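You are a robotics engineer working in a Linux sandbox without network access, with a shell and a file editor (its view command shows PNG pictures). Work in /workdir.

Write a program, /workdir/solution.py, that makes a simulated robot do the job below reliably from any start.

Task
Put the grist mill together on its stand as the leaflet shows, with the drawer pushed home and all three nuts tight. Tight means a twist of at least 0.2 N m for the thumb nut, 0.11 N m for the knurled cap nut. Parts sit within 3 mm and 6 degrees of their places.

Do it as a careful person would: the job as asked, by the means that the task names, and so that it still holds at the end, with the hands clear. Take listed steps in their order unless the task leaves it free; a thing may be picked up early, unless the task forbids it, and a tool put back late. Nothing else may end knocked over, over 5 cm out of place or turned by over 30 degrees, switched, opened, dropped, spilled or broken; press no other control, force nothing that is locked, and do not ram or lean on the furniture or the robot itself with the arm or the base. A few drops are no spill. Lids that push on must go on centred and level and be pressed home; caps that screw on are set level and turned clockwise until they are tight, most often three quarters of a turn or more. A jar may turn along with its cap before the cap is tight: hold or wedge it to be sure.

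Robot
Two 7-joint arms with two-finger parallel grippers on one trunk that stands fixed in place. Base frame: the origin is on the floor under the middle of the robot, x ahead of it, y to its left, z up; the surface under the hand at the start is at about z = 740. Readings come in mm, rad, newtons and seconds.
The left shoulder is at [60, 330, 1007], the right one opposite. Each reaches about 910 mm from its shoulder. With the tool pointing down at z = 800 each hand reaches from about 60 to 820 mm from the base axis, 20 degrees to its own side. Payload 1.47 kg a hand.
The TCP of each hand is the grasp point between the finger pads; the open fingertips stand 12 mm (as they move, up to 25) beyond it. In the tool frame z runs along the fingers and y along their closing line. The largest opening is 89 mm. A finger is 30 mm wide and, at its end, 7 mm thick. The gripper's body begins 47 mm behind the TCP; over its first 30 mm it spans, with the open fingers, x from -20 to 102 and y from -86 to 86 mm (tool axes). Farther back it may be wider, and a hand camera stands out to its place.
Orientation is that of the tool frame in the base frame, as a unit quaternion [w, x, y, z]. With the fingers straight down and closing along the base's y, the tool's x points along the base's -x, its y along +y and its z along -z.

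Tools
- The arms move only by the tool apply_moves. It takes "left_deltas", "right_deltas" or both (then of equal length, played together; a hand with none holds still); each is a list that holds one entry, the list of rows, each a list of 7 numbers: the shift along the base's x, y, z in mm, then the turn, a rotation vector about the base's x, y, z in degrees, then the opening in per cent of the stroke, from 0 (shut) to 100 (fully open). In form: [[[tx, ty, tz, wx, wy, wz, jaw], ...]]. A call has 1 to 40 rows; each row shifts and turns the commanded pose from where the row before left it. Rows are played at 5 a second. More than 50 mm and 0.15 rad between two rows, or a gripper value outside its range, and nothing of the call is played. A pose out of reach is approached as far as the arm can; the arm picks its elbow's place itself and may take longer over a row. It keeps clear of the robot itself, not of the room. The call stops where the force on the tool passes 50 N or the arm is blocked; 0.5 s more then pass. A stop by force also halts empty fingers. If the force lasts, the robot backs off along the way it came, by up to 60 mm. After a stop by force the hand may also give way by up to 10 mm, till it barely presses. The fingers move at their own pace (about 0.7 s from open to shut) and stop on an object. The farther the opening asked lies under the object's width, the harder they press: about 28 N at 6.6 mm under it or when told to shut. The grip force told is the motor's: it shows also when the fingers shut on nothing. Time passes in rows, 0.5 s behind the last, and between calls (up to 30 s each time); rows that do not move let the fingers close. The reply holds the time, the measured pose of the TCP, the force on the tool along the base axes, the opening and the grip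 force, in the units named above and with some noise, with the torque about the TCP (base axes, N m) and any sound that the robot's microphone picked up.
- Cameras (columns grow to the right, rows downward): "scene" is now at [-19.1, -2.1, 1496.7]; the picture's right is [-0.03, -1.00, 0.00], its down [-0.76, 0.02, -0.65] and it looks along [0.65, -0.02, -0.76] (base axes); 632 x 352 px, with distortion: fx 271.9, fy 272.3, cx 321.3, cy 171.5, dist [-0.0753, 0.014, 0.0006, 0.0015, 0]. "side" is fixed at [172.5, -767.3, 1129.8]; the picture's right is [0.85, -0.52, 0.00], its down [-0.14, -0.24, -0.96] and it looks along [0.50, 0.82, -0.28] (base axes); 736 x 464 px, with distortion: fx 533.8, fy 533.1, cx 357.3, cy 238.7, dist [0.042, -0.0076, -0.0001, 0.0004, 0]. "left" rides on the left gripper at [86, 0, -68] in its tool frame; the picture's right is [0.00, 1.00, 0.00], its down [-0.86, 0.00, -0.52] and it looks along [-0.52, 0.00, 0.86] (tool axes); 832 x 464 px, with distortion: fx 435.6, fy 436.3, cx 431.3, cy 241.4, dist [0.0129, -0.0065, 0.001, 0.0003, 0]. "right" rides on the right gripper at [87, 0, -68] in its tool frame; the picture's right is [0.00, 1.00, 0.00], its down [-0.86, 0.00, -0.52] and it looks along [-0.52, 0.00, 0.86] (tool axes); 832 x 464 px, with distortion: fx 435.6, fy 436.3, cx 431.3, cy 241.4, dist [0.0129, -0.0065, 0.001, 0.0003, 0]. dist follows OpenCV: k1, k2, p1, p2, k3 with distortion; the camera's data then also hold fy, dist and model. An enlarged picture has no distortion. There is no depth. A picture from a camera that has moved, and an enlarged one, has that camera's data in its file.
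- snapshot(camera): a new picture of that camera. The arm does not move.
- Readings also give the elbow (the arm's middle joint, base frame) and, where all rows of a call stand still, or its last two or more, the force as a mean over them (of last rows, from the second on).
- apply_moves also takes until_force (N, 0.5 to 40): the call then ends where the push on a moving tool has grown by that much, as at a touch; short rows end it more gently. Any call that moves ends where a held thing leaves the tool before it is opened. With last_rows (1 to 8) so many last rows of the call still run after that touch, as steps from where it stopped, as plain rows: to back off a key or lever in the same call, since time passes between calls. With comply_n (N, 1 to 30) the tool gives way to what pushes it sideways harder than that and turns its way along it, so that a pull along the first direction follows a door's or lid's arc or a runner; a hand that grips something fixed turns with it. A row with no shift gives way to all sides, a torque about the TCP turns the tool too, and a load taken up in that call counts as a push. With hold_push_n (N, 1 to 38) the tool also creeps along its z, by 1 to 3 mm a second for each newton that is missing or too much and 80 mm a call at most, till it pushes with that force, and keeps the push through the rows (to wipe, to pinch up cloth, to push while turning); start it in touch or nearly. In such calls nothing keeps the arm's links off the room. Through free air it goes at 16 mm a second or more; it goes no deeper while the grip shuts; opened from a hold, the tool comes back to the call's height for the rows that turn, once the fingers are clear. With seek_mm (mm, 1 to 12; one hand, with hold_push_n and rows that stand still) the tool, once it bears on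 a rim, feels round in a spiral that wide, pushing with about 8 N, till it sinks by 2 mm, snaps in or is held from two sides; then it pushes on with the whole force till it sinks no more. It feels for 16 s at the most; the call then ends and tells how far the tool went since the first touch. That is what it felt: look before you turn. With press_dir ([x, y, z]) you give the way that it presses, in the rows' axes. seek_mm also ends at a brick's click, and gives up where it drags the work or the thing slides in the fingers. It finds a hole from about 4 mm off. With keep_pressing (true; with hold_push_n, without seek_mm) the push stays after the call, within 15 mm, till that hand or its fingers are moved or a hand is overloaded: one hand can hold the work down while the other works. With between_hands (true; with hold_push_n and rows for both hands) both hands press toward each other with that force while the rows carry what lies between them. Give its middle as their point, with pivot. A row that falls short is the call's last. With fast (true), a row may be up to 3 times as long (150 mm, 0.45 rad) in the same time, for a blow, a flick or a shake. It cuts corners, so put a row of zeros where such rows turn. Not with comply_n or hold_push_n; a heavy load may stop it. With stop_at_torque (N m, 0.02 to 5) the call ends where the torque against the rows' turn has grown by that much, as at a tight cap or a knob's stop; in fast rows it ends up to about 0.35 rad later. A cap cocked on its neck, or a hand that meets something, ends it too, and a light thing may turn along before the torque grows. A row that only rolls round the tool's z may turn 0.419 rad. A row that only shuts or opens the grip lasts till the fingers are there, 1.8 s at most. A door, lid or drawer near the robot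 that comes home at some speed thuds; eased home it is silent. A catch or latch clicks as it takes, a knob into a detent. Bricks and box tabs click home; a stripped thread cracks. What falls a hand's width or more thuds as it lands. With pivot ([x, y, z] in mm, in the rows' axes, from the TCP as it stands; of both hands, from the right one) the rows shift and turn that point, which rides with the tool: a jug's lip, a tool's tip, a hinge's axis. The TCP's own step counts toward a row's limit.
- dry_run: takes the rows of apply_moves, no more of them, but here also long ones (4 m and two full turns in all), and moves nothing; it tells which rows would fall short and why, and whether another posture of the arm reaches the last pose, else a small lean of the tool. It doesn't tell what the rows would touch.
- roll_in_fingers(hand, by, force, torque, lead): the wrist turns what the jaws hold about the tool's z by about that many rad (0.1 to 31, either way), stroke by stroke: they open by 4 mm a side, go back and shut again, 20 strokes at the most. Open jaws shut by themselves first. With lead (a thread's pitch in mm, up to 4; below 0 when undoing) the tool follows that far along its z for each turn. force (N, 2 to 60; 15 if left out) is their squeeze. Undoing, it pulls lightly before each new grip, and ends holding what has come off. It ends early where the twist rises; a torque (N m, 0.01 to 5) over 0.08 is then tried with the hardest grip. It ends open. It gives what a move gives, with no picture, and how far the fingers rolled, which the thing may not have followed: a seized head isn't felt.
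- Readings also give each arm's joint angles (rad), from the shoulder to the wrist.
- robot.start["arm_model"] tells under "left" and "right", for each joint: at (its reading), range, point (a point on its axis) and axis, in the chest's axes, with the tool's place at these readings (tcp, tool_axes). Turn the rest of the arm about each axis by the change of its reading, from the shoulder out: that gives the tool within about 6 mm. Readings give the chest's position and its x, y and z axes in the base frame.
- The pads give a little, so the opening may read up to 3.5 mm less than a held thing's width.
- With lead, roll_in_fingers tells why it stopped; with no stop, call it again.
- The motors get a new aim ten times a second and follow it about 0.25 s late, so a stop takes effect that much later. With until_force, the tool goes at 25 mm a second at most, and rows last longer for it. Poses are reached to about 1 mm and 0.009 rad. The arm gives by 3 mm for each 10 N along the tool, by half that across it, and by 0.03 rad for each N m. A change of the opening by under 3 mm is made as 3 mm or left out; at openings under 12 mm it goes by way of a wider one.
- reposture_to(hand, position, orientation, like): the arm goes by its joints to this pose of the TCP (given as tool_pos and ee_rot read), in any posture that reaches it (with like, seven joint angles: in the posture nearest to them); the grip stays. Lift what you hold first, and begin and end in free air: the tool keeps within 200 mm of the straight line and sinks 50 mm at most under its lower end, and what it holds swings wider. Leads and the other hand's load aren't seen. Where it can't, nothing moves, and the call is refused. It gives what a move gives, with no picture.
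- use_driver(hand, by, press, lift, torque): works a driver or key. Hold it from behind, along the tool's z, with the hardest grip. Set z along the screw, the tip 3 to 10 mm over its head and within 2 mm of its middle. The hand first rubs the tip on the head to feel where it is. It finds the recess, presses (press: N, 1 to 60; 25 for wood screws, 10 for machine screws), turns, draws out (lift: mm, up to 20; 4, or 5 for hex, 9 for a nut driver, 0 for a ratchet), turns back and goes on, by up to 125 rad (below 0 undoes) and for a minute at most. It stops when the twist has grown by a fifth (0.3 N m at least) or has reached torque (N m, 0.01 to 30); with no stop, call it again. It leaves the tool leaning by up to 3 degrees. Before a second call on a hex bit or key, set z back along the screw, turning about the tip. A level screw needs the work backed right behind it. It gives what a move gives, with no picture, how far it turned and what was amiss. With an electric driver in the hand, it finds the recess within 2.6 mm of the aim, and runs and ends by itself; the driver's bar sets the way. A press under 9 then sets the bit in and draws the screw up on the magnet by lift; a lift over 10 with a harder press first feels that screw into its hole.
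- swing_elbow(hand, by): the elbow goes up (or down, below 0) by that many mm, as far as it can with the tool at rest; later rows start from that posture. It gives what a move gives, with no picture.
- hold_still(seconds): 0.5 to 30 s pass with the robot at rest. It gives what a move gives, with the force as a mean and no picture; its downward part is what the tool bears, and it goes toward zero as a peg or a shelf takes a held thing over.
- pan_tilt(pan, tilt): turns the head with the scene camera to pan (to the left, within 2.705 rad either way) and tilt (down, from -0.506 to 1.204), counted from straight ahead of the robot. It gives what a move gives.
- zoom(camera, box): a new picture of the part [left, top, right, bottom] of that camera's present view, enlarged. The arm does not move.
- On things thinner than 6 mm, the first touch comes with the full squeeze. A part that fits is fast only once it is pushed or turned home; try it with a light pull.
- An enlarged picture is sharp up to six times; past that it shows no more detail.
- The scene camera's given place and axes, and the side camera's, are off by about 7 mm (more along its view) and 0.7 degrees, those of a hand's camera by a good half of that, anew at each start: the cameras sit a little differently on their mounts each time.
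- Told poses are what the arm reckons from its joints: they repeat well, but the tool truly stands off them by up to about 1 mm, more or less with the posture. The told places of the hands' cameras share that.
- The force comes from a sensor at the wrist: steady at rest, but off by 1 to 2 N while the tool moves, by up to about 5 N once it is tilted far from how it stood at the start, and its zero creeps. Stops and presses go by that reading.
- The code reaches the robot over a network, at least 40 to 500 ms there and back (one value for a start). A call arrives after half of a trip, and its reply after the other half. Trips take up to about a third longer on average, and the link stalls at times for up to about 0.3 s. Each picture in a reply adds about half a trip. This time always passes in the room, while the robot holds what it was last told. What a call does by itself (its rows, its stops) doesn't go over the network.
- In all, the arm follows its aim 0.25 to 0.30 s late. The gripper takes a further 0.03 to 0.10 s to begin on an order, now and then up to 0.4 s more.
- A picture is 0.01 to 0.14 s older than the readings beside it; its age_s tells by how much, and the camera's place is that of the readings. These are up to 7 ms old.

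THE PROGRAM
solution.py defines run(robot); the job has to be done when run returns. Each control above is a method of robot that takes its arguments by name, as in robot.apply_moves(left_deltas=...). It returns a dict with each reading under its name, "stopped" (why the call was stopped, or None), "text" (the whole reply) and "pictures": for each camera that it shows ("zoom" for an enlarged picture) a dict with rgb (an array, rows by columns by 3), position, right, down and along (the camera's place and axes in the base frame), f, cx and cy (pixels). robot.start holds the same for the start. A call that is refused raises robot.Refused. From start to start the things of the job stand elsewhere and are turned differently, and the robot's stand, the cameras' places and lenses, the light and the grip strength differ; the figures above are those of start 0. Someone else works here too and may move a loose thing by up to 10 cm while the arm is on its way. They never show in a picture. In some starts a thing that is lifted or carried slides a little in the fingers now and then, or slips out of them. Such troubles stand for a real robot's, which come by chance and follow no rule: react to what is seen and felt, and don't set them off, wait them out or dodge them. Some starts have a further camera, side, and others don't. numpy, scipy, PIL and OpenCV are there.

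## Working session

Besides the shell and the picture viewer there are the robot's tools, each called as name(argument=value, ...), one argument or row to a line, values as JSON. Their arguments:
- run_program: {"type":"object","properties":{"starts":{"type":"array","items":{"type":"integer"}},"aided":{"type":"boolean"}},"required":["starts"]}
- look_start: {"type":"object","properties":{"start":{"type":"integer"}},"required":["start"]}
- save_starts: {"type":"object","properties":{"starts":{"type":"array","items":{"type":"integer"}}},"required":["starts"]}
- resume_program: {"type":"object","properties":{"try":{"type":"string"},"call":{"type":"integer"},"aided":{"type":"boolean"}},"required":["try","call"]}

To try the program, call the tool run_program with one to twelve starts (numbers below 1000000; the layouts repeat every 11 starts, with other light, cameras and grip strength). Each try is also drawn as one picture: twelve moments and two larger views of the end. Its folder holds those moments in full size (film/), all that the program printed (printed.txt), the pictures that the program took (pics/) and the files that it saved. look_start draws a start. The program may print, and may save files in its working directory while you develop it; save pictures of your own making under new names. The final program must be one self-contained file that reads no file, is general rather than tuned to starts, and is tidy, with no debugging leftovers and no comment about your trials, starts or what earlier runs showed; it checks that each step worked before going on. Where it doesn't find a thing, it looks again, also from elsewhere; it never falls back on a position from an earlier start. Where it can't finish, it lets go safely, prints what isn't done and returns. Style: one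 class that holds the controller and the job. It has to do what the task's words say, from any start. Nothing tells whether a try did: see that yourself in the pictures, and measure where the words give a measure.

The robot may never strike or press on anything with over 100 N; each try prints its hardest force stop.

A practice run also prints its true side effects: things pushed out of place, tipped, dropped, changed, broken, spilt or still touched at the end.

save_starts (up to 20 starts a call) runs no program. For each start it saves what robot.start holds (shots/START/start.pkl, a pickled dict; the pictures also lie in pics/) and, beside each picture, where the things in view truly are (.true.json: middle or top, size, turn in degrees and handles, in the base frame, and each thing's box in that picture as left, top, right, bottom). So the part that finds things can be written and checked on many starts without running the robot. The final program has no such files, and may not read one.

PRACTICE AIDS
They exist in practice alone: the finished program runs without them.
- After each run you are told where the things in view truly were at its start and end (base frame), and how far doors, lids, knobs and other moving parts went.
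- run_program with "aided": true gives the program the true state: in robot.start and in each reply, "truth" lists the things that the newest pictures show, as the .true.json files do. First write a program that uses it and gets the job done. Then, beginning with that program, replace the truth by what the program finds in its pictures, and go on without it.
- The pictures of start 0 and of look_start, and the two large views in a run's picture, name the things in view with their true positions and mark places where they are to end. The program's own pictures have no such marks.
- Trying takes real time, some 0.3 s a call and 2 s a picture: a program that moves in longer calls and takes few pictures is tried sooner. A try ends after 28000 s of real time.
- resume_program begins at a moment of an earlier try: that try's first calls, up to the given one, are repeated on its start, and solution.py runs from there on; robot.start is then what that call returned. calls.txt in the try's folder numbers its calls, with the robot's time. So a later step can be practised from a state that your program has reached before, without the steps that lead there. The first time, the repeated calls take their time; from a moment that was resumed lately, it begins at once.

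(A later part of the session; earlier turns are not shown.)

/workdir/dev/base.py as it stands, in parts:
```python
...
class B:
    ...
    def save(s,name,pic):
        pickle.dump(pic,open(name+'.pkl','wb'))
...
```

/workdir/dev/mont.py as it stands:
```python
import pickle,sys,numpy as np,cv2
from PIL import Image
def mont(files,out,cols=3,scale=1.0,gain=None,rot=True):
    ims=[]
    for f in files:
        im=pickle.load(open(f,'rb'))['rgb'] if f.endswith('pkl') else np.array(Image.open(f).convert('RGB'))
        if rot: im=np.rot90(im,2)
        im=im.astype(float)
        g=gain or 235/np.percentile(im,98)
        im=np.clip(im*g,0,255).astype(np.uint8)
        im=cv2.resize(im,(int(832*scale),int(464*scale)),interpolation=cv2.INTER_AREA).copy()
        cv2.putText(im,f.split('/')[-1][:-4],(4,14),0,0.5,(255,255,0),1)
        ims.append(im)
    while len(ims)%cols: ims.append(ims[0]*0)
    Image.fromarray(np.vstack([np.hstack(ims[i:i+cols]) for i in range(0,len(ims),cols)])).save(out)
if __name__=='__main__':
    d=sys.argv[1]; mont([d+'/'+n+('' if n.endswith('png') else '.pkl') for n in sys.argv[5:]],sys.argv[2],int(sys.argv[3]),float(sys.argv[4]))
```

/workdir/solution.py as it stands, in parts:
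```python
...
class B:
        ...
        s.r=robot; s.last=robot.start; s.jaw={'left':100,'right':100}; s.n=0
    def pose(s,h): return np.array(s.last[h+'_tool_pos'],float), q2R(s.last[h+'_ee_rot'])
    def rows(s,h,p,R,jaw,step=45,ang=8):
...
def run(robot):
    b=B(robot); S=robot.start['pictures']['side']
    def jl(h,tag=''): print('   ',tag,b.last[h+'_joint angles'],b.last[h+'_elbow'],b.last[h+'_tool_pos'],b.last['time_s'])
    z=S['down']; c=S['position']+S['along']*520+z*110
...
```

View /workdir/v/a.png

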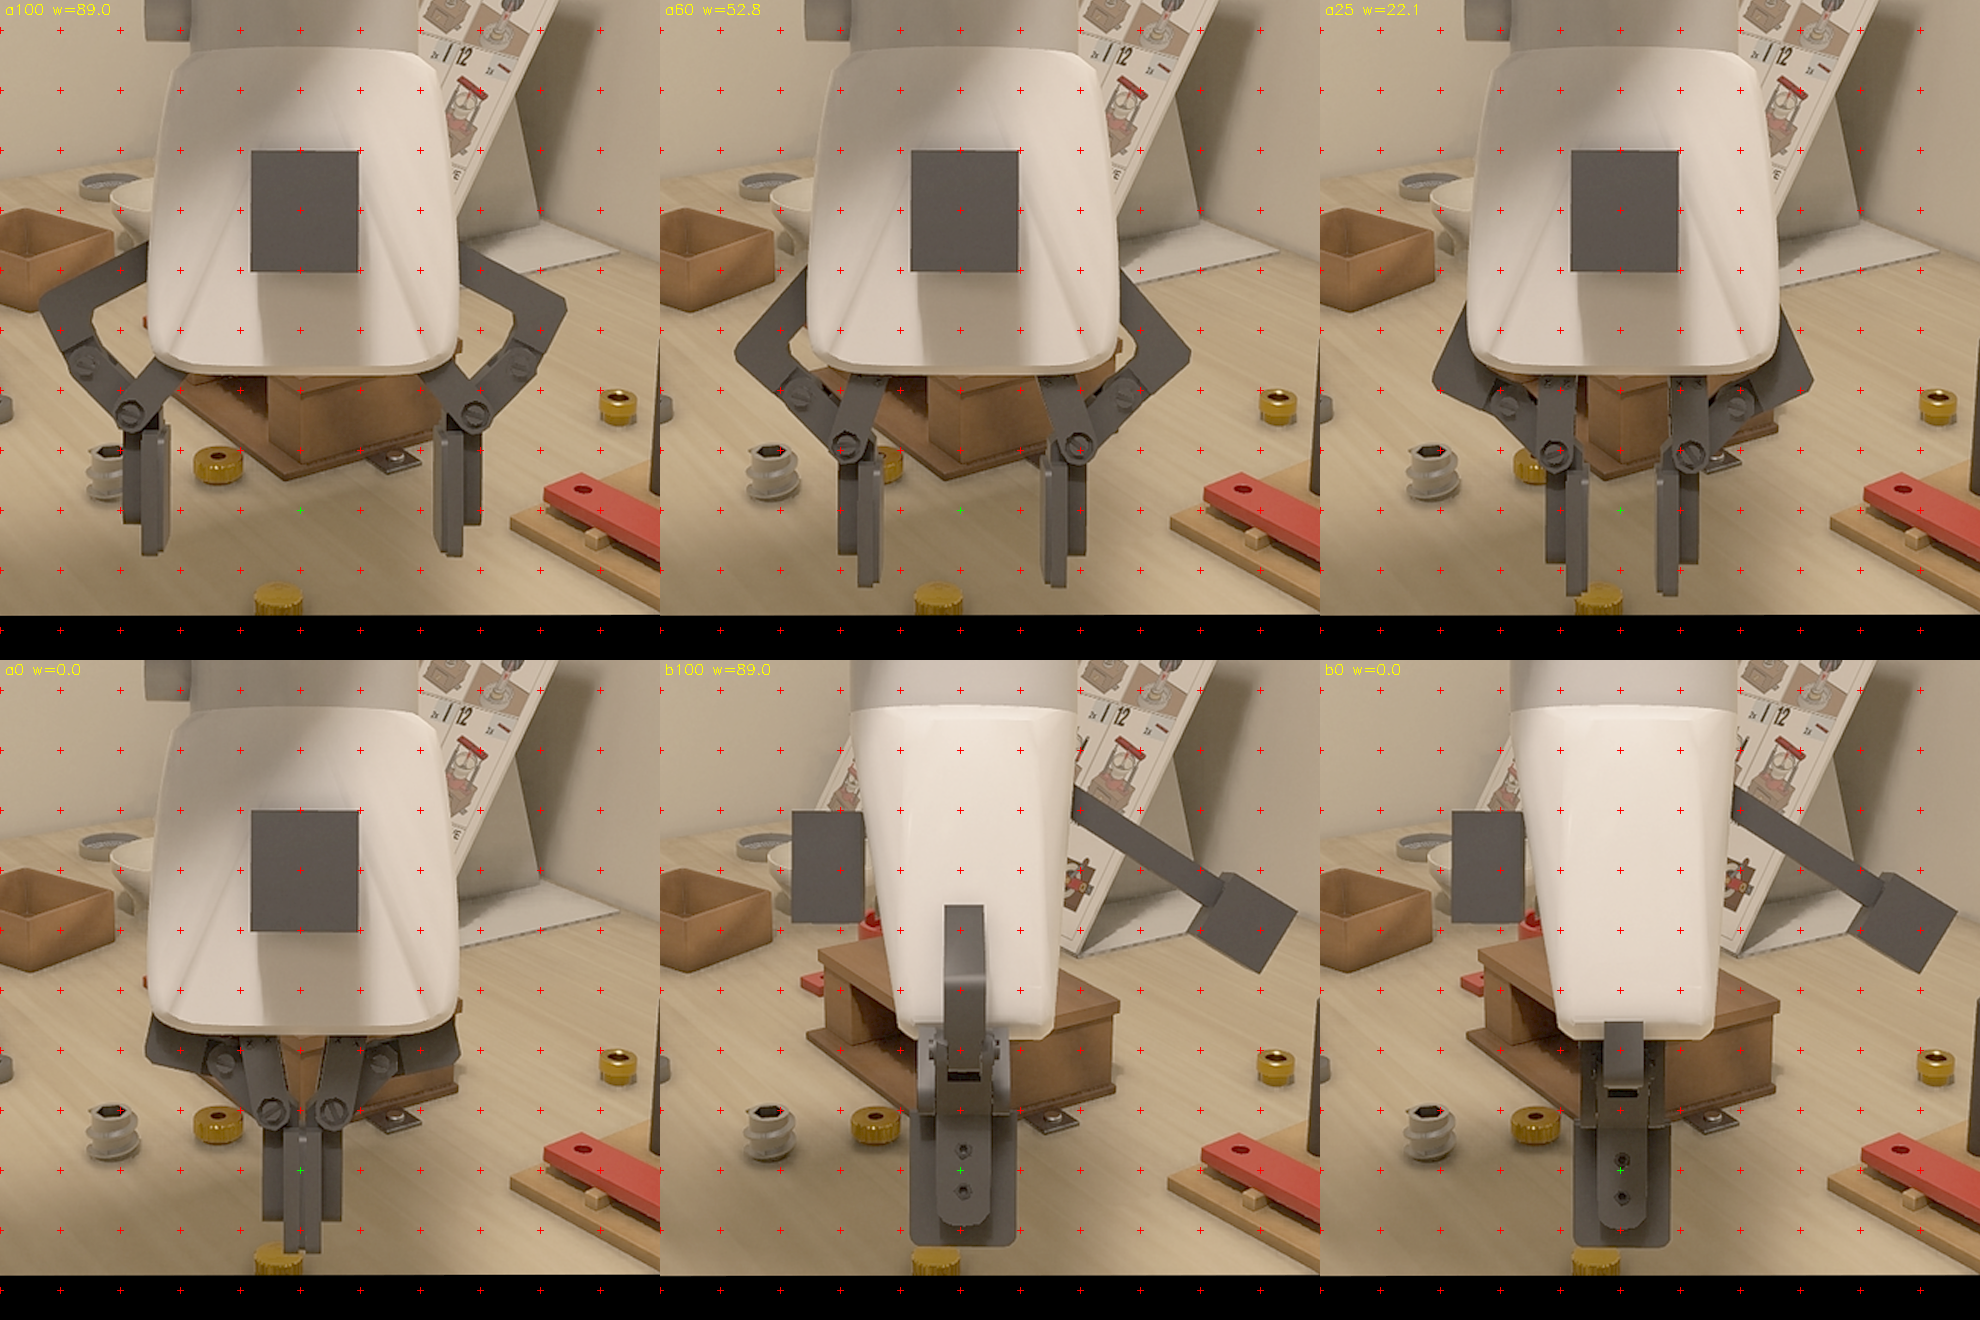

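```bash
cd /workdir; cat > dev/geo.py <<'EOF'
import math
from types import SimpleNamespace as Record

import cv2
import numpy as np
from scipy.spatial.transform import Rotation

SIDES = {"left": 1, "right": -1}


# ---------------------------------------------------------------- poses (4 x 4, mm, degrees)

def shift(x=0.0, y=0.0, z=0.0):
    pose = np.eye(4)
    pose[:3, 3] = x, y, z
    return pose


def spin(vector):
    pose = np.eye(4)
    pose[:3, :3] = cv2.Rodrigues(np.radians(np.array(vector, float)))[0]
    return pose


def turn(yaw):
    return spin([0, 0, yaw])


def upright(x, y, z, yaw=0.0):
    return shift(x, y, z) @ turn(yaw)


def inverse(pose):
    return np.linalg.inv(pose)


def carry(pose, points):
    return np.asarray(points, float) @ pose[:3, :3].T + pose[:3, 3]


def yaw_of(pose):
    return math.degrees(math.atan2(pose[1, 0], pose[0, 0]))


def wrap(angle, period=360.0):
    return (angle + period / 2) % period - period / 2


def rotation_between(a, b):
    return Rotation.from_matrix(b[:3, :3] @ a[:3, :3].T).as_rotvec(degrees=True)


def hand_down(yaw=0.0, lean=0.0):
    """Fingers down, the camera looking along yaw; a positive lean lowers the camera."""
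    return turn(yaw) @ spin([0, 180 - lean, 0])


# ---------------------------------------------------------------- arm kinematics

def arm_from(model, start):
    chest = np.array(start["chest axes"], float).T
    origin = np.array(start["chest position"], float)
    axes = np.array(model["axis"]) @ chest.T
    tool = shift(*(chest @ model["tcp"] + origin))
    tool[:3, :3] = Rotation.from_matrix(chest @ np.array(model["tool_axes"]).T).as_matrix()
    return Record(at=np.array(model["at"]), range=np.array(model["range"]), tool=tool,
                  points=np.array(model["point"]) @ chest.T + origin,
                  axes=axes / np.linalg.norm(axes, axis=1)[:, None])


def forward(arm, joints):
    """Tool poses, joint points and joint axes for rows of joint angles."""
    joints = np.atleast_2d(joints)
    frame = np.tile(np.eye(4), (len(joints), 1, 1))
    points, axes = [], []
    for angle, point, axis in zip((joints - arm.at).T, arm.points, arm.axes):
        points.append(frame[:, :3, :3] @ point + frame[:, :3, 3])
        axes.append(frame[:, :3, :3] @ axis)
        skew = np.cross(np.eye(3), axis)
        link = np.tile(np.eye(4), (len(joints), 1, 1))
        link[:, :3, :3] += np.sin(angle)[:, None, None] * skew + (1 - np.cos(angle))[:, None, None] * (skew @ skew)
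        link[:, :3, 3] = point - link[:, :3, :3] @ point
        frame = frame @ link
    return frame @ arm.tool, np.stack(points, 1), np.stack(axes, 1)


def solve(arm, poses, seeds, rounds=30):
    """Joint angles near the seeds for each pose, and whether they reach it. The wrist roll is left unbounded."""
    joints = np.array(seeds, float)
    for _ in range(rounds):
        tools, points, axes = forward(arm, joints)
        twist = Rotation.from_matrix(poses[:, :3, :3] @ tools[:, :3, :3].transpose(0, 2, 1)).as_rotvec()
        error = np.hstack([(poses[:, :3, 3] - tools[:, :3, 3]) / 300, twist])
        reached = np.abs(error).max(1) < 1e-3
        if reached.all():
            break
        jacobian = np.concatenate([np.cross(axes, tools[:, None, :3, 3] - points) / 300, axes], 2)
        gram = jacobian.transpose(0, 2, 1) @ jacobian + 1e-3 * np.eye(6)
        step = (jacobian @ np.linalg.solve(gram, error[..., None]))[..., 0]
        joints += step * np.minimum(1, 0.4 / (np.abs(step).max(1, keepdims=True) + 1e-9))
        joints[:, :6] = np.clip(joints[:, :6], arm.range[:6, 0] + 0.1, arm.range[:6, 1] - 0.1)
    return joints, reached


def postures(arm, poses, swivel=0.0):
    """Elbow-up joint angles for each pose, and whether they reach it."""
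    poses = np.asarray(poses).reshape(-1, 4, 4)
    wrists = poses[:, :3, 3] - 200 * poses[:, :3, 2] - arm.points[0]
    rest = forward(arm, [0, 0, 0, 2, 0, 1.2, 0])[1][0, 4] - arm.points[0]
    bearing = np.arctan2(wrists[:, 1], wrists[:, 0]) - math.atan2(rest[1], rest[0])
    seeds = np.tile([0, 0.1, swivel, 2, 0, 1.0, 0], (len(poses), 1))
    seeds[:, 0] = np.radians(wrap(np.degrees(bearing))) * arm.axes[0, 2] - swivel * np.sign(arm.axes[0, 2] * arm.axes[2, 2])
    tools, _, axes = forward(arm, seeds)
    across = np.cross(tools[:, :3, 1], poses[:, :3, 1])
    seeds[:, 6] = np.arctan2((across * axes[:, 6]).sum(1), (tools[:, :3, 1] * poses[:, :3, 1]).sum(1))
    joints, reached = solve(arm, poses, seeds)
    joints[:, 6] = wrap(joints[:, 6], 2 * math.pi)
    return joints, reached
EOF
python3 - <<'EOF'
import sys,pickle,time; sys.path.insert(0,'/workdir/dev')
from geo import *
st=pickle.load(open('/workdir/shots/0/start.pkl','rb'))
np.set_printoptions(precision=2,suppress=True,linewidth=150)
for h in SIDES:
    arm=arm_from(st['arm_model'][h],st); s=SIDES[h]
    print(h, forward(arm,[0,0,0,2,0,1.2,0])[0][0], forward(arm,[0,0,0,2,0,1.2,0])[1][0])
    P=[shift(x,s*y,z)@hand_down(s*yaw,lean) for x,y,z,yaw,lean in [(330,330,1080,0,0),(640,0,950,0,0),(640,0,1000,0,0),(640,0,1000,0,30),(640,0,830,0,30),(640,0,830,-30,30),(640,0,830,30,30),(640,0,830,180,-30),(900,200,760,180,-45),(900,200,760,180,-35),(760,330,765,0,0),(780,330,765,0,0),(640,-65,1020,0,45),(340,70,765,0,0)]]
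    t=time.time(); q,ok=postures(arm,P); print(time.time()-t)
    for a,b,p,e in zip(q,ok,P,forward(arm,q)[1][:,3]): print(p[:3,3],a,b,e)
EOF
```

```text
left [[  1.     0.    -0.06 517.79]
 [  0.    -1.     0.   330.28]
 [ -0.06  -0.    -1.   977.15]
 [  0.     0.     0.     1.  ]] [[  60.1   330.2  1007.  ]
 [  60.1   330.2  1007.  ]
 [  60.13  330.23 1300.  ]
 [ 112.59  330.19 1300.01]
 [ 456.28  330.21 1227.91]
 [ 456.28  330.21 1227.91]
 [ 526.48  330.25 1126.7 ]]
0.01596236228942871
[ 330.  330. 1080.] [ 0.   -0.71  0.    2.32  0.    1.53 -3.14] True [ -91.32  330.31 1263.29]
[640.   0. 950.] [ 0.52  0.76 -0.    0.99  0.    1.39 -2.62] True [ 269.08  211.18 1182.42]
[ 640.    0. 1000.] [ 0.52  0.81 -0.    0.77  0.    1.57 -2.62] True [ 276.03  207.23 1170.9 ]
[ 640.    0. 1000.] [ 0.63  0.36 -0.06  1.65 -0.4   0.73 -2.31] True [ 184.26  242.57 1262.96]
[640.   0. 830.] [ 0.73  0.6  -0.21  1.79 -0.49  0.35 -2.13] True [ 222.94  199.11 1218.92]
[640.   0. 830.] [0.51 0.57 0.   1.89 0.01 0.15 3.13] True [ 237.12  230.03 1224.35]
[640.   0. 830.] [ 0.76  0.7  -0.16  1.55 -0.56  0.76 -1.58] True [ 231.95  178.88 1197.21]
[640.   0. 830.] [ 0.73  0.6  -0.21  1.79 -0.49  0.35  1.02] True [ 222.89  199.08 1218.93]
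[900. 200. 760.] [ 0.23  1.37 -0.16  0.8  -0.12  0.2   0.37] True [ 351.76  271.02 1013.49]
[900. 200. 760.] [ 0.19  1.58 -0.11  0.3  -0.03  0.66  0.24] False [348.31 281.34 950.82]
[760. 330. 765.] [ 0.    1.08  0.    0.96  0.    1.1  -3.14] True [ 343.6   330.09 1097.75]
[780. 330. 765.] [ 0.    1.25  0.    0.65  0.    1.24 -3.14] True [ 354.85  330.1  1048.63]
[ 640.  -65. 1020.] [ 0.82  0.4  -0.15  1.62 -0.76  0.62 -1.92] True [ 177.54  216.81 1255.92]
[340.  70. 765.] [ 0.75  0.14 -0.    2.57  0.    0.43 -2.39] True [ 127.54  267.49 1290.07]
right [[   1.      0.     -0.06  517.83]
 [   0.     -1.     -0.   -329.78]
 [  -0.06    0.     -1.    977.13]
 [   0.      0.      0.      1.  ]] [[  60.1  -329.8  1007.  ]
 [  60.1  -329.8  1007.  ]
 [  60.14 -329.79 1299.96]
 [ 112.59 -329.79 1300.05]
 [ 456.28 -329.81 1227.94]
 [ 456.28 -329.81 1227.94]
 [ 526.54 -329.8  1126.68]]
0.014873743057250977
[ 330. -330. 1080.] [-0.   -0.71  0.    2.32  0.    1.53  3.14] True [ -91.39 -329.7  1263.29]
[640.   0. 950.] [ 0.52  0.76 -0.    0.99  0.    1.39 -2.62] True [ 268.9  -211.03 1182.87]
[ 640.    0. 1000.] [ 0.52  0.81 -0.    0.77  0.    1.56 -2.62] True [ 275.75 -207.13 1171.57]
[ 640.    0. 1000.] [ 0.63  0.36 -0.06  1.65 -0.4   0.72 -2.31] True [ 184.11 -242.39 1263.16]
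[640.   0. 830.] [ 0.73  0.6  -0.21  1.79 -0.49  0.35 -2.13] True [ 222.88 -198.88 1219.13]
[640.   0. 830.] [0.51 0.57 0.   1.89 0.01 0.15 3.13] True [ 237.06 -229.84 1224.55]
[640.   0. 830.] [ 0.76  0.7  -0.16  1.55 -0.57  0.76 -1.58] True [ 231.9  -178.67 1197.47]
[640.   0. 830.] [ 0.73  0.6  -0.21  1.79 -0.49  0.35  1.02] True [ 222.85 -198.89 1219.16]
[ 900. -200.  760.] [ 0.23  1.37 -0.16  0.81 -0.12  0.2   0.37] True [ 351.82 -270.76 1013.93]
[ 900. -200.  760.] [ 0.19  1.58 -0.11  0.3  -0.03  0.66  0.24] False [ 348.48 -281.02  951.42]
[ 760. -330.  765.] [-0.    1.08  0.    0.96 -0.    1.1   3.14] True [ 343.56 -329.86 1098.01]
[ 780. -330.  765.] [-0.    1.25  0.    0.65 -0.    1.24  3.14] True [ 354.81 -329.85 1049.18]
[ 640.   65. 1020.] [ 0.82  0.4  -0.15  1.62 -0.76  0.62 -1.92] True [ 177.42 -216.67 1256.14]
[340. -70. 765.] [ 0.75  0.14 -0.    2.57 -0.    0.43 -2.39] True [ 127.41 -267.32 1290.2 ]
```

```bash
cd /workdir; cat > dev/base2.py <<'EOF'
import pickle
def R2q(R):
    x,y,z,w=Rotation.from_matrix(R[:3,:3]).as_quat(); return [float(w),float(x),float(y),float(z)]
CAM=shift(86.5,0,-67.5)@spin([0,-31.25,0])@turn(90)
def view_pose(target,dist,zen,az,flip=False):
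    T=hand_down(az,zen-31.25) if not flip else hand_down(az+180,-zen-31.25)
    cam=T@CAM
    T[:3,3]=np.array(target,float)-dist*cam[:3,2]-cam[:3,3]
    return T
class B:
    def __init__(s,robot):
        s.r=robot; s.last=robot.start; s.arm={h:arm_from(robot.start['arm_model'][h],robot.start) for h in SIDES}
    def pose(s,h):
        q=s.last[h+'_ee_rot']; T=shift(*s.last[h+'_tool_pos']); T[:3,:3]=Rotation.from_quat([*q[1:],q[0]]).as_matrix(); return T
    def rep(s,h,T):
        for sw in (0,0.4,-0.4):
            q,ok=postures(s.arm[h],T,sw)
            if ok[0] and abs(q[0,6])<2.98: break
        else: print('no ik',T[:3,3]); return False
        try: s.last=s.r.reposture_to(hand=h,position=list(map(float,T[:3,3])),orientation=R2q(T),like=list(map(float,q[0])))
        except s.r.Refused as e: print('refused',e); return False
        if s.last['stopped']: print(s.last['stopped'])
        return True
    def zoom(s,h,target,half,name):
        st=s.r.start['pictures'][h]; H,W=st['rgb'].shape[:2]
        d=carry(inverse(s.pose(h)@CAM),target); u=st['cx']+st['f']*d[0]/d[2]; v=st['cy']+st['f']*d[1]/d[2]
        r=min(H/2-2,max(39,half*st['f']/d[2])); u=np.clip(u,r*W/H,W-r*W/H); v=np.clip(v,r,H-r)
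        z=s.r.zoom(camera=h,box=[int(u-r*W/H),int(v-r),int(u+r*W/H),int(v+r)])['pictures']['zoom']
        z['tool']=s.pose(h); z['hand']=h; z['target']=target; z['q']=s.last[h+'_joint angles']
        pickle.dump(z,open(name+'.pkl','wb'))
    def look(s,h,target,dist,zen,az,half,name,flip=False):
        T=view_pose(target,dist,zen,az,flip)
        if s.rep(h,T): s.zoom(h,target,half,name); print(name,T[:3,3].round())
EOF
cat dev/geo.py dev/base2.py > solution.py; cat >> solution.py <<'EOF'
def run(robot):
    b=B(robot); C=[645,-20,830]
    b.rep('right',shift(330,-330,1080)@hand_down(-20))
    for h,s in SIDES.items():
        for i,(d,zen,az,fl) in enumerate([(330,25,-10,0),(330,35,20,0),(400,62,-5,0),(340,25,70,0),(340,25,-30,1),(400,40,-50,1),(340,25,-75,0),(440,45,0,0),(270,25,0,0)]):
            b.look(h,C,d,zen,az*s,95,'st_%s%d'%(h,i),fl)
            if i in (0,8): b.zoom(h,[645,-20,805],20,'boss_%s%d'%(h,i))
            if i==2:
                b.zoom(h,[645,45,900],20,'stud_%s'%h); b.zoom(h,[590,-20,770],50,'slot_%s'%h)
        if h=='left':
            b.look(h,[681,130,758],330,55,-8,70,'housing2'); b.look(h,[681,130,758],330,25,60,70,'housing3')
            b.look(h,[693,264,763],330,68,-8,45,'hopper2'); b.look(h,[693,264,763],330,25,20,60,'hopper3')
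            b.look(h,[719,437,745],330,55,-5,30,'sieve2')
            b.look(h,[565,263,760],300,50,-60,60,'drawer2')
            b.look(h,[455,190,751],280,50,-70,36,'ring2')
            b.rep(h,shift(330,330,1080)@hand_down(20))
        else:
            b.look(h,[700,-300,790],380,30,-20,100,'rack1'); b.look(h,[700,-300,790],380,50,40,100,'rack2')
            b.look(h,[731,-345,875],260,35,-15,20,'sptop')
EOF
```

```text
(no output)
```

run_program(
  starts=[0],
)

```text
start 0: the program ran to its end; ended at 131 s after 60 calls; force stops 0; side effects: none; picture: runs/006_start0/film.png
truly, at the start (base frame, mm): grits drawer middle [565.0, 263.0, 760.0], turned -160.0 degrees; sieve ring middle [719.0, 437.0, 745.0], turned 85.0 degrees; brass bush middle [494.0, -316.0, 748.0], turned -40.0 degrees; brass bush middle [771.0, -146.0, 748.0], turned 152.0 degrees; mill spindle middle [731.0, -345.0, 816.0], turned -84.0 degrees; cone burr middle [553.0, -319.0, 751.0], turned 148.0 degrees; feed worm middle [481.0, -74.0, 752.0], turned 128.0 degrees; burr housing middle [681.0, 130.0, 758.0], turned 6.0 degrees; ring burr middle [455.0, 190.0, 751.0], turned 8.0 degrees; enamel hopper middle [693.0, 264.0, 763.0], turned 86.0 degrees; spacer sleeve middle [720.0, -236.0, 790.0], turned -84.0 degrees; spacer sleeve middle [725.0, -286.0, 790.0], turned -84.0 degrees; bridge bar middle [671.0, -301.0, 760.0], turned -84.0 degrees; mill crank middle [469.0, 83.0, 759.0], turned 79.0 degrees; thumb nut middle [537.0, -88.0, 746.0], turned -12.0 degrees; thumb nut middle [879.0, -284.0, 746.0], turned 175.0 degrees
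truly, at the end (base frame, mm): grits drawer middle [565.0, 263.0, 760.0], turned -160.0 degrees; sieve ring middle [719.0, 437.0, 745.0], turned 85.0 degrees; brass bush middle [494.0, -316.0, 748.0], turned -40.0 degrees; brass bush middle [771.0, -146.0, 748.0], turned 152.0 degrees; mill spindle middle [731.0, -345.0, 816.0], turned -84.0 degrees; cone burr middle [553.0, -319.0, 751.0], turned 148.0 degrees; feed worm middle [481.0, -74.0, 752.0], turned 128.0 degrees; burr housing middle [681.0, 130.0, 758.0], turned 6.0 degrees; ring burr middle [455.0, 190.0, 751.0], turned 8.0 degrees; enamel hopper middle [693.0, 264.0, 763.0], turned 86.0 degrees; spacer sleeve middle [720.0, -236.0, 790.0], turned -84.0 degrees; spacer sleeve middle [725.0, -286.0, 790.0], turned -84.0 degrees; bridge bar middle [671.0, -301.0, 760.0], turned -84.0 degrees; mill crank middle [469.0, 83.0, 759.0], turned 79.0 degrees; thumb nut middle [537.0, -88.0, 746.0], turned -12.0 degrees; thumb nut middle [879.0, -284.0, 746.0], turned 175.0 degrees
st_left0 [ 585.   -9. 1053.]
st_left1 [ 552.  -54. 1039.]
st_left2 [4.020e+02 1.000e+00 1.004e+03]
no ik [ 622.75061499  -81.12968291 1061.62886009]
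st_left4 [ 528.   48. 1029.]
st_left5 [ 503.  149. 1033.]
no ik [ 628.16308354   42.83622768 1061.62886009]
st_left7 [ 434.  -20. 1096.]
st_left8 [610. -20. 998.]
housing2 [519. 153. 920.]
housing3 [651.  77. 981.]
hopper2 [499. 291. 884.]
hopper3 [636. 243. 986.]
sieve2 [556. 451. 907.]
drawer2 [502. 372. 917.]
ring2 [417. 294. 895.]
st_right0 [ 585.  -31. 1053.]
st_right1 [ 552.   14. 1039.]
st_right2 [ 402.  -41. 1004.]
no ik [ 622.75061499   41.12968291 1061.62886009]
st_right4 [ 528.  -88. 1029.]
st_right5 [ 503. -189. 1033.]
st_right6 [ 628.  -83. 1062.]
st_right7 [ 434.  -20. 1096.]
st_right8 [610. -20. 998.]
rack1 [ 601. -264. 1050.]
rack2 [ 556. -421.  998.]
sptop [ 675. -330. 1026.]
```

```bash
cd /workdir; cat > dev/vis.py <<'EOF'


# ---------------------------------------------------------------- solids and outlines

def block(x0, x1, y0, y1, z0, z1, pose=None):
    middle = shift((x0 + x1) / 2, (y0 + y1) / 2, (z0 + z1) / 2)
    return Record(pose=middle if pose is None else pose @ middle, radii=None,
                  half=np.abs([x1 - x0, y1 - y0, z1 - z0]) / 2)


def tube(z0, z1, outer, inner=0.0, x=0.0, y=0.0):
    """An upright tube; outer and inner are radii, or pairs of radii (foot, top)."""
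    radii = np.array([np.broadcast_to(outer, 2), np.broadcast_to(inner, 2)], float)
    return Record(pose=shift(x, y, (z0 + z1) / 2), radii=radii,
                  half=np.array([radii.max(), radii.max(), (z1 - z0) / 2]))


def moved(pose, solids):
    return [Record(pose=pose @ s.pose, radii=s.radii, half=s.half) for s in solids]


def distance(solids, points):
    """Signed distance from each point to the nearest solid."""
    nearest = np.full(points.shape[:-1], 1e3)
    for solid in solids:
        local = (points - solid.pose[:3, 3]) @ solid.pose[:3, :3]
        if solid.radii is None:
            excess = np.abs(local) - solid.half
        else:
            radius = np.hypot(local[..., 0], local[..., 1])
            share = np.clip(local[..., 2] / solid.half[2] / 2 + 0.5, 0, 1)
            outer, inner = (low + (high - low) * share for low, high in solid.radii)
            across = np.maximum(radius - outer, np.where(inner > 0, inner - radius, -1e3))
            excess = np.stack([across, np.abs(local[..., 2]) - solid.half[2]], -1)
        nearest = np.minimum(nearest, np.sqrt((np.maximum(excess, 0) ** 2).sum(-1)) + np.minimum(excess.max(-1), 0))
    return nearest


def circle(radius, z, x=0.0, y=0.0, count=48, arc=(0, 360)):
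    """Edge samples, each a point and its tangent."""
    angle = np.radians(arc[0] + (np.arange(count) + 0.5) * (arc[1] - arc[0]) / count)
    cos, sin, zero = np.cos(angle), np.sin(angle), 0 * angle
    return np.stack([x + radius * cos, y + radius * sin, z + zero, -sin, cos, zero], 1)


def lines(corners, count=12, closed=False):
    corners = np.array(corners, float)
    ends = np.roll(corners, -1, 0) if closed else corners[1:]
    share = np.linspace(0.08, 0.92, count)[:, None]
    return np.vstack([np.hstack([a + share * (b - a), np.tile((b - a) / np.linalg.norm(b - a), (count, 1))])
                      for a, b in zip(corners, ends)])


def oblong(x0, x1, y0, y1, z, count=20):
    return lines([(x0, y0, z), (x1, y0, z), (x1, y1, z), (x0, y1, z)], count, True)


def hexagon(flats, z, phase=0.0):
    angle = np.radians(phase + 60 * np.arange(6))
    radius = flats / math.sqrt(3)
    return np.stack([radius * np.cos(angle), radius * np.sin(angle), z + 0 * angle], 1)


def outline(model, pose, eye):
    """The model's edge samples, with the silhouettes of its rods as seen from the eye, in its own frame."""
    eye = carry(inverse(pose), eye)
    samples = list(model.edges)
    for radius, z0, z1, x, y in model.rods:
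        bearing = math.atan2(eye[1] - y, eye[0] - x)
        spread = math.acos(min(1.0, radius / math.hypot(eye[0] - x, eye[1] - y)))
        for angle in (bearing - spread, bearing + spread):
            foot = x + radius * math.cos(angle), y + radius * math.sin(angle)
            samples.append(lines([(*foot, z0), (*foot, z1)], int(np.clip((z1 - z0) / 2.5, 8, 20))))
    return np.vstack(samples)


# ---------------------------------------------------------------- pictures

def view_of(picture, mount=None):
    """A picture without distortion, with its camera's pose as told and the correction of its mount."""
    told = shift(*picture["position"])
    told[:3, :3] = Rotation.from_matrix(np.stack([picture[k] for k in ("right", "down", "along")], 1)).as_matrix()
    lens = np.array([[picture["f"], 0, picture["cx"]], [0, picture.get("fy", picture["f"]), picture["cy"]], [0, 0, 1]])
    rgb = np.ascontiguousarray(picture["rgb"])
    if "dist" in picture:
        rgb = cv2.undistort(rgb, lens, np.array(picture["dist"], float))
    image = np.log(cv2.GaussianBlur(rgb.astype(np.float32), (0, 0), 0.9) + 25)
    return Record(rgb=rgb, image=image, lens=lens, told=told, camera=told if mount is None else told @ mount, screens=[])


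def project(view, points, camera=None):
    local = carry(inverse(view.camera if camera is None else camera), points) @ view.lens.T
    return local[..., :2] / np.maximum(local[..., 2:], 1.0)


def sample(image, pixels):
    flat = pixels.reshape(-1, 2).astype(np.float32)
    padded = np.resize(flat, (-(-len(flat) // 1000) * 1000, 2)).reshape(-1, 1000, 2)
    values = cv2.remap(image, padded, None, cv2.INTER_LINEAR, borderMode=cv2.BORDER_REPLICATE)
    return values.reshape(-1, image.shape[2])[:len(flat)].reshape(*pixels.shape[:-1], -1)


def hidden(solids, points, eye):
    rays = eye - points
    length = np.linalg.norm(rays, axis=1, keepdims=True)
    steps = np.r_[np.arange(1, 12, 0.7), np.arange(12, 240, 2.5)]
    marched = points[:, None] + (rays / length)[:, None] * np.minimum(steps, length - 30)[..., None]
    return (distance(solids, marched) < -0.25).any(1)


def visible_edges(view, model, pose):
    """Index, place in the model's frame, pixel and image normal of each edge sample that the view shows."""
    eye = view.camera[:3, 3]
    samples = outline(model, pose, eye)
    points = carry(pose, samples[:, :3])
    pixels = project(view, points)
    tangent = project(view, carry(pose, samples[:, :3] + 0.1 * samples[:, 3:])) - pixels
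    normals = tangent[:, ::-1] * [1, -1] / (np.linalg.norm(tangent, axis=1, keepdims=True) + 1e-9)
    index = np.flatnonzero(((pixels > 6) & (pixels < np.array(view.image.shape[1::-1]) - 7)).all(1))
    if len(index):
        index = index[~hidden(moved(pose, model.solids) + view.screens, points[index], eye)]
    return index, samples[index, :3], pixels[index], normals[index]


def edge_strength(view, pixels, normals, offsets):
    """How sharply the picture changes along each normal, at the given offsets."""
    along = normals[:, ::-1] * [1, -1]
    centres = pixels[:, None] + offsets[:, None] * normals[:, None]
    change = sum(sample(view.image, centres + (step * along + normals)[:, None])
                 - sample(view.image, centres + (step * along - normals)[:, None]) for step in (-2, 0, 2))
    return np.linalg.norm(change, axis=-1) / 3


def nearest_edges(view, pixels, normals, reach):
    """Offset and weight of the likeliest edge within reach (pixels) of each sample."""
    offsets = np.arange(-math.ceil(reach) - 1, math.ceil(reach) + 1.1, 0.5)
    strength = edge_strength(view, pixels, normals, offsets)
    before, middle, after = strength[:, :-2], strength[:, 1:-1], strength[:, 2:]
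    peaks = np.where((middle >= before) & (middle > after), middle, 0)
    best = (np.sqrt(peaks) * np.exp(-(offsets[1:-1] / reach) ** 2)).argmax(1)
    rows = np.arange(len(pixels))
    a, b, c = before[rows, best], middle[rows, best], after[rows, best]
    found = offsets[1:-1][best] + 0.25 * np.clip((a - c) / np.minimum(a - 2 * b + c, -1e-6), -1, 1)
    return found, np.clip((peaks[rows, best] - 0.03) / 0.09, 0, 1)


def least_squares(residuals, start, weights, scale, prior):
    """Robust Gauss-Newton; prior holds each unknown's spread about zero."""
    values = np.array(start, float)
    for _ in range(4):
        now = residuals(values)
        jacobian = np.stack([(residuals(values + 0.01 * unit) - now) / 0.01 for unit in np.eye(len(values))], 1)
        trust = weights / (1 + (now / scale) ** 2) ** 2
        normal = jacobian.T @ (jacobian * trust[:, None]) + np.diag(prior ** -2.0)
        values -= np.linalg.solve(normal, jacobian.T @ (trust * now) + values * prior ** -2.0)
    return values


def nudge(values):
    return shift(*values[:3]) @ spin(values[3:])
EOF
cat > dev/tools.py <<'EOF'
import sys,pickle,glob,time,json
exec(open('/workdir/dev/geo.py').read()); exec(open('/workdir/dev/vis.py').read())
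from PIL import Image
np.set_printoptions(precision=2,suppress=True,linewidth=170)
def load(f,mounts=None,hand=None):
    p=pickle.load(open(f,'rb')); h=hand or p.get('hand')
    v=view_of(p,None if mounts is None else mounts[h]); v.hand=h; v.name=f.split('/')[-1][:-4]; v.pic=p
    return v
def overlay(v,items,crop=None,size=None):
    im=v.rgb.astype(float); im=(255*np.clip(im/np.percentile(im,99),0,1)**0.7).astype(np.uint8).copy()
    allp=[]
    for m,pose in items:
        _,_,px,n=visible_edges(v,m,pose)
        allp.append(px)
        for p in px: cv2.circle(im,(int(p[0]*16),int(p[1]*16)),14,(0,255,0),-1,cv2.LINE_AA,4)
    if crop:
        px=np.vstack(allp)
        if len(px):
            c=(px.max(0)+px.min(0))/2; r=(px.max(0)-px.min(0)).max()/2+25
            M=np.array([[crop/2/r,0,crop/2-c[0]*crop/2/r],[0,crop/2/r,crop/2-c[1]*crop/2/r]])
            im=cv2.warpAffine(im,M,(crop,crop),flags=cv2.INTER_LINEAR)
        else: im=cv2.resize(im,(crop,crop))
    im=np.rot90(im,2).copy()
    if size: im=cv2.resize(im,size,interpolation=cv2.INTER_AREA)
    cv2.putText(im,getattr(v,'name',''),(4,14),0,0.5,(255,255,0),1)
    return im
def sheet(ims,cols,out='/workdir/v/a.png'):
    H=max(i.shape[0] for i in ims); W=max(i.shape[1] for i in ims)
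    ims=[np.pad(i,((0,H-i.shape[0]),(0,W-i.shape[1]),(0,0))) for i in ims]
    while len(ims)%cols: ims.append(ims[0]*0)
    Image.fromarray(np.vstack([np.hstack(ims[i:i+cols]) for i in range(0,len(ims),cols)])).save(out)
def M(solids,edges,rods=()): return Record(solids=solids,edges=edges,rods=list(rods))
def shape_fit(views,make,par,free,pose,pfree=(1,1,1,0,0,1),reaches=(3,2,1,.6,.4,.4),mounts=None,calib=False,viewslack=0.0,verbose=True):
    """fit shape params (dict), pose, optionally mounts"""
    par=dict(par); hands=sorted({v.hand for v in views}); nv=len(views)
    x=np.zeros(6+len(free)+6*len(hands)+3*nv); pose0=pose; par0=dict(par)
    m0={h:(mounts[h] if mounts else np.eye(4)) for h in hands}
    prior=np.r_[np.where(np.array(pfree)>0,30,1e-4),np.full(len(free),10.),np.tile([5,5,5,.6,.6,.6] if calib else [1e-4]*6,len(hands)),np.full(3*nv,max(viewslack,1e-4))]
    def unpack(x):
        p=dict(par0)
        for k,d in zip(free,x[6:]): p[k]=par0[k]+d
        o=6+len(free); mm={h:m0[h]@nudge(x[o+6*i:o+6*i+6]) for i,h in enumerate(hands)}
        sl=x[o+6*len(hands):].reshape(-1,3)
        return pose0@nudge(x[:6]),p,mm,[shift(*s)@v.told@mm[v.hand] for v,s in zip(views,sl)]
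    for reach in reaches:
        pose,par,mm,cams=unpack(x); m=make(Record(**par)); obs=[]
        for v,c in zip(views,cams):
            v.camera=c
            idx,_,px,n=visible_edges(v,m,pose)
            if len(idx)==0: obs.append(None); continue
            s=v.lens[0,0]/np.linalg.norm(c[:3,3]-pose[:3,3]); rp=max(2,reach*s)
            o,w=nearest_edges(v,px,n,rp); obs.append((idx,px+o[:,None]*n,n,w,np.full(len(w),max(.6,rp/2.5))))
        cache={}
        def res(x):
            pose,par,mm,cams=unpack(x); key=tuple(x[:6+len(free)]); out=[]
            if key not in cache:
                m=make(Record(**par)); cache[key]=[carry(pose,outline(m,pose,v.camera[:3,3])[o[0],:3]) if o else None for v,o in zip(views,obs)]
            for v,c,o,P in zip(views,cams,obs,cache[key]):
                if o: out.append(((project(v,P,c)-o[1])*o[2]).sum(1))
            return np.concatenate(out)
        W=np.concatenate([o[3] for o in obs if o]); S=np.concatenate([o[4] for o in obs if o])
        x=least_squares(res,x,W,S,prior); r=res(x)
    pose,par,mm,cams=unpack(x)
    for v,c in zip(views,cams): v.camera=c
    if verbose:
        print('  pose',pose[:3,3],'yaw %.2f'%yaw_of(pose),'tilt',pose[:2,2]*57.3,'inl %.2f'%np.mean((abs(r)<1)&(W>.3)),'med %.2f'%np.median(abs(r[W>.3])),{k:round(float(par[k]),2) for k in free})
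        if viewslack: print('  slack',x[-3*nv:].reshape(-1,3).round(2).tolist())
    return pose,par,mm
def ray_z(v,uv,z):
    d=v.camera[:3,:3]@np.linalg.solve(v.lens,[*uv,1.]); e=v.camera[:3,3]
    return e+d*(z-e[2])/d[2]
def tri(obs):
    A=np.zeros((3,3)); b=np.zeros(3)
    for v,uv in obs:
        d=v.camera[:3,:3]@np.linalg.solve(v.lens,[*uv,1.]); d/=np.linalg.norm(d); Q=np.eye(3)-np.outer(d,d); A+=Q; b+=Q@v.camera[:3,3]
    return np.linalg.solve(A,b)
EOF
python3 - <<'EOF'
exec(open('/workdir/dev/tools.py').read())
a=load('runs/004_start0/stand_front.pkl',hand='right'); b=load('runs/004_start0/stand_top.pkl',hand='right')
def un(x,y): return (831-x,463-y)
for n,pa,pb in [('FL',(227,1293),(1026,1329)),('FR',(650,1293),(1519,1329)),('BL',(277,1189),(1050,1034)),('boss',(434,1217),(1271,1166)),('studL',(274,977),(1001,1015)),('studR',(600,977),(1574,1018)),('holeF',(435,1253),(1271,1227))]:
    print(n,tri([(a,un(pa[0],pa[1]-928)),(b,un(pb[0]-832,pb[1]-928))]))
EOF
python3 dev/mont.py runs/006_start0 v/a.png 3 0.75 slot_right slot_left st_left5 stud_right boss_right8 sptop housing2 hopper2 sieve2
```

```text
FL [572.09  52.56 796.49]
FR [ 572.19 -108.63  796.65]
BL [680.48  51.97 795.11]
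boss [626.11 -27.65 803.85]
studL [627.43  36.87 907.41]
studR [626.9  -93.06 907.61]
holeF [606.75 -27.7  796.  ]
```

View /workdir/v/a.png

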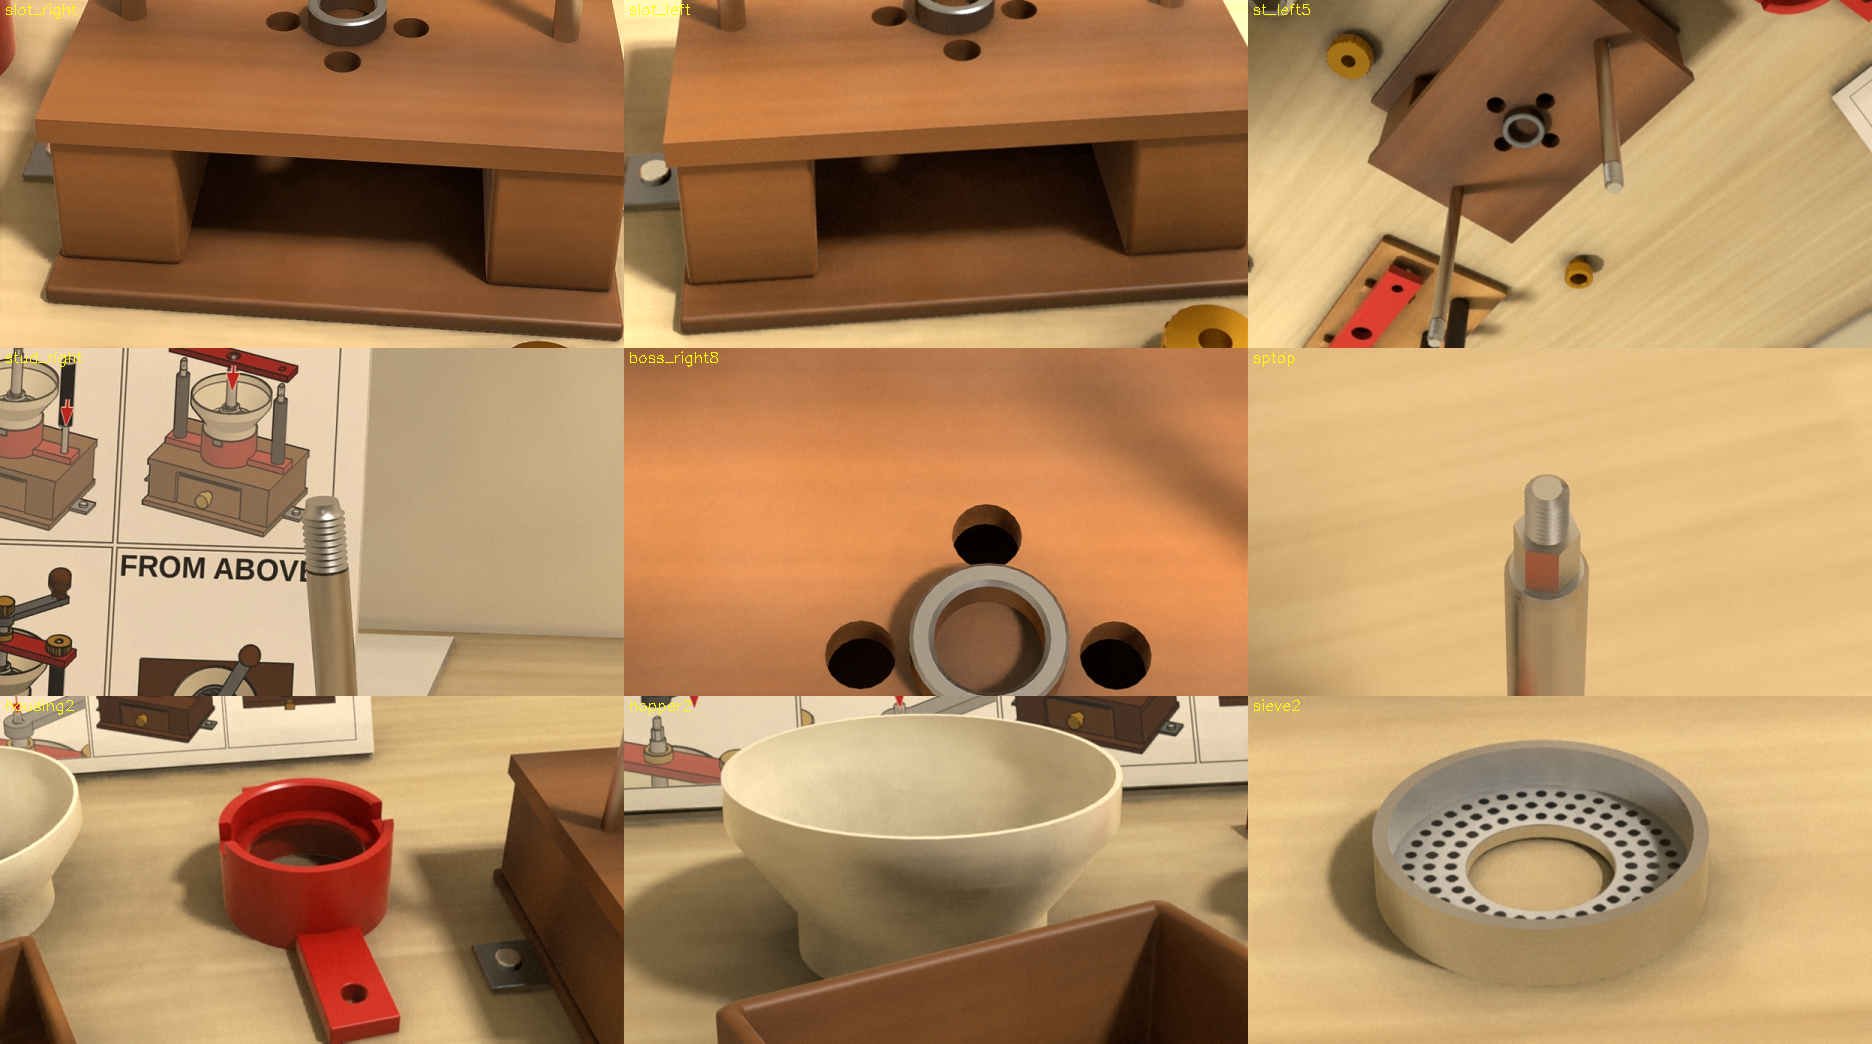

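```bash
cd /workdir; cat > dev/m1.py <<'EOF'
exec(open('/workdir/dev/tools.py').read())
def stand(p):
    e=[oblong(-p.fx,p.bx,-p.hy,p.hy,p.top,30), lines([(p.bx,p.hy,p.und),(-p.fx,p.hy,p.und),(-p.fx,-p.hy,p.und),(p.bx,-p.hy,p.und)],20)]
    e+=[circle(p.hr,p.top,p.hd*a,p.hd*b,16) for a,b in((1,0),(-1,0),(0,1),(0,-1))]
    e+=[circle(p.bo,p.bz),circle(p.bi,p.bz)]
    e+=[lines([(-p.sx,-p.sy,p.sz),(-p.sx,p.sy,p.sz)],20)]
    for s in(1,-1):
        e+=[lines([(-p.px,s*p.slot,9),(-p.px,s*p.slot,p.und)],12),lines([(-p.px,s*p.slot,p.floor),(-p.px,s*p.py,p.floor)],8),lines([(-p.px,s*p.py,9),(-p.px,s*p.py,p.und)],10),circle(p.tipr,p.tip,0,s*p.st,12)]
    so=[block(-p.fx,p.bx,-p.hy,p.hy,p.und,p.top),block(-p.px,p.px,p.slot,p.py,0,p.und),block(-p.px,p.px,-p.slot,-p.py,0,p.und),block(-p.sx,p.bx,-p.sy,p.sy,0,p.sz),tube(p.top,p.bz,12,8.3),tube(p.top,p.tip-1.5,p.sr,0,0,p.st),tube(p.top,p.tip-1.5,p.sr,0,0,-p.st)]
    return M(so,e,[(p.sr,p.top+3,p.tip-14,0,s*p.st) for s in(1,-1)])
par=dict(fx=55,bx=55,hy=80,top=56,und=49,hr=5,hd=20,bo=11.5,bi=9.2,bz=64,sx=68,sy=80,sz=6,px=52,py=77,slot=44,floor=6,tipr=2.6,tip=168,st=65,sr=4)
V=[load(f) for f in sorted(glob.glob('runs/006_start0/st_*.pkl')+glob.glob('runs/006_start0/boss_*.pkl')+glob.glob('runs/006_start0/slot_*.pkl'))]+[load('runs/004_start0/stand_%s.pkl'%n,hand='right') for n in('front','top')]
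if __name__=='__main__':
    pose=upright(626,-28,740)
    t=time.time()
    pose,par,mm=shape_fit(V,stand,par,[],pose,calib=True,reaches=(6,4,3,2,1.5))
    print(time.time()-t)
    pose,par,mm=shape_fit(V,stand,par,['sx','sy','px','py','slot','und','tip'],pose,mounts=mm,calib=True,reaches=(4,2,1.5,1))
    pose,par,mm=shape_fit(V,stand,par,[k for k in par if k!='top'],pose,mounts=mm,calib=True,reaches=(1.5,1,.7,.5),viewslack=0.1)
    for h in mm: print(h,mm[h][:3,3],rotation_between(np.eye(4),mm[h]))
    pickle.dump((pose,par,mm),open('dev/cal0.pkl','wb'))
    m=stand(Record(**par))
    sheet([overlay(v,[(m,pose)]) for v in V if v.name in('slot_left','slot_right','st_left2','st_right4')],2)
EOF
python3 dev/m1.py
```

```text
  pose [627.26 -29.59 742.15] yaw -0.59 tilt [ 0. -0.] inl 0.31 med 1.48 {}
5.386783838272095
  pose [627.58 -29.8  742.07] yaw -0.41 tilt [ 0. -0.] inl 0.33 med 1.23 {'sx': 67.02, 'sy': 81.4, 'px': 51.87, 'py': 78.37, 'slot': 42.98, 'und': 49.18, 'tip': 167.71}
  pose [627.51 -30.01 741.9 ] yaw -0.08 tilt [ 0. -0.] inl 0.54 med 0.49 {'fx': 54.04, 'bx': 53.91, 'hy': 81.81, 'und': 48.0, 'hr': 5.36, 'hd': 19.47, 'bo': 11.39, 'bi': 9.1, 'bz': 64.06, 'sx': 66.22, 'sy': 81.7, 'sz': 4.18, 'px': 51.19, 'py': 79.37, 'slot': 43.28, 'floor': 3.87, 'tipr': 2.92, 'tip': 168.79, 'st': 65.92, 'sr': 3.89}
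  slack [[0.36, 0.08, 0.13], [0.05, 0.14, 0.0], [-0.47, 0.32, -0.19], [-0.04, -0.06, -0.03], [-0.13, -0.2, -0.21], [-0.01, -0.03, -0.02], [0.07, 0.06, 0.03], [-0.08, -0.09, -0.06], [-0.11, 0.02, -0.14], [0.09, 0.1, 0.04], [0.19, 0.09, -0.0], [0.08, 0.26, 0.08], [0.02, -0.02, 0.02], [-0.33, 0.26, -0.1], [0.1, -0.41, 0.11], [0.01, 0.0, 0.01], [0.07, -0.07, -0.0], [-0.02, -0.12, -0.08], [0.06, 0.07, 0.04], [-0.01, 0.01, -0.03], [0.09, -0.03, 0.05], [0.11, -0.3, 0.35], [-0.12, -0.08, -0.01]]
left [0.77 6.48 1.41] [ 1.08 -0.2   0.02]
right [-0.92  0.56 -3.51] [-0.31 -0.16 -0.1 ]
```

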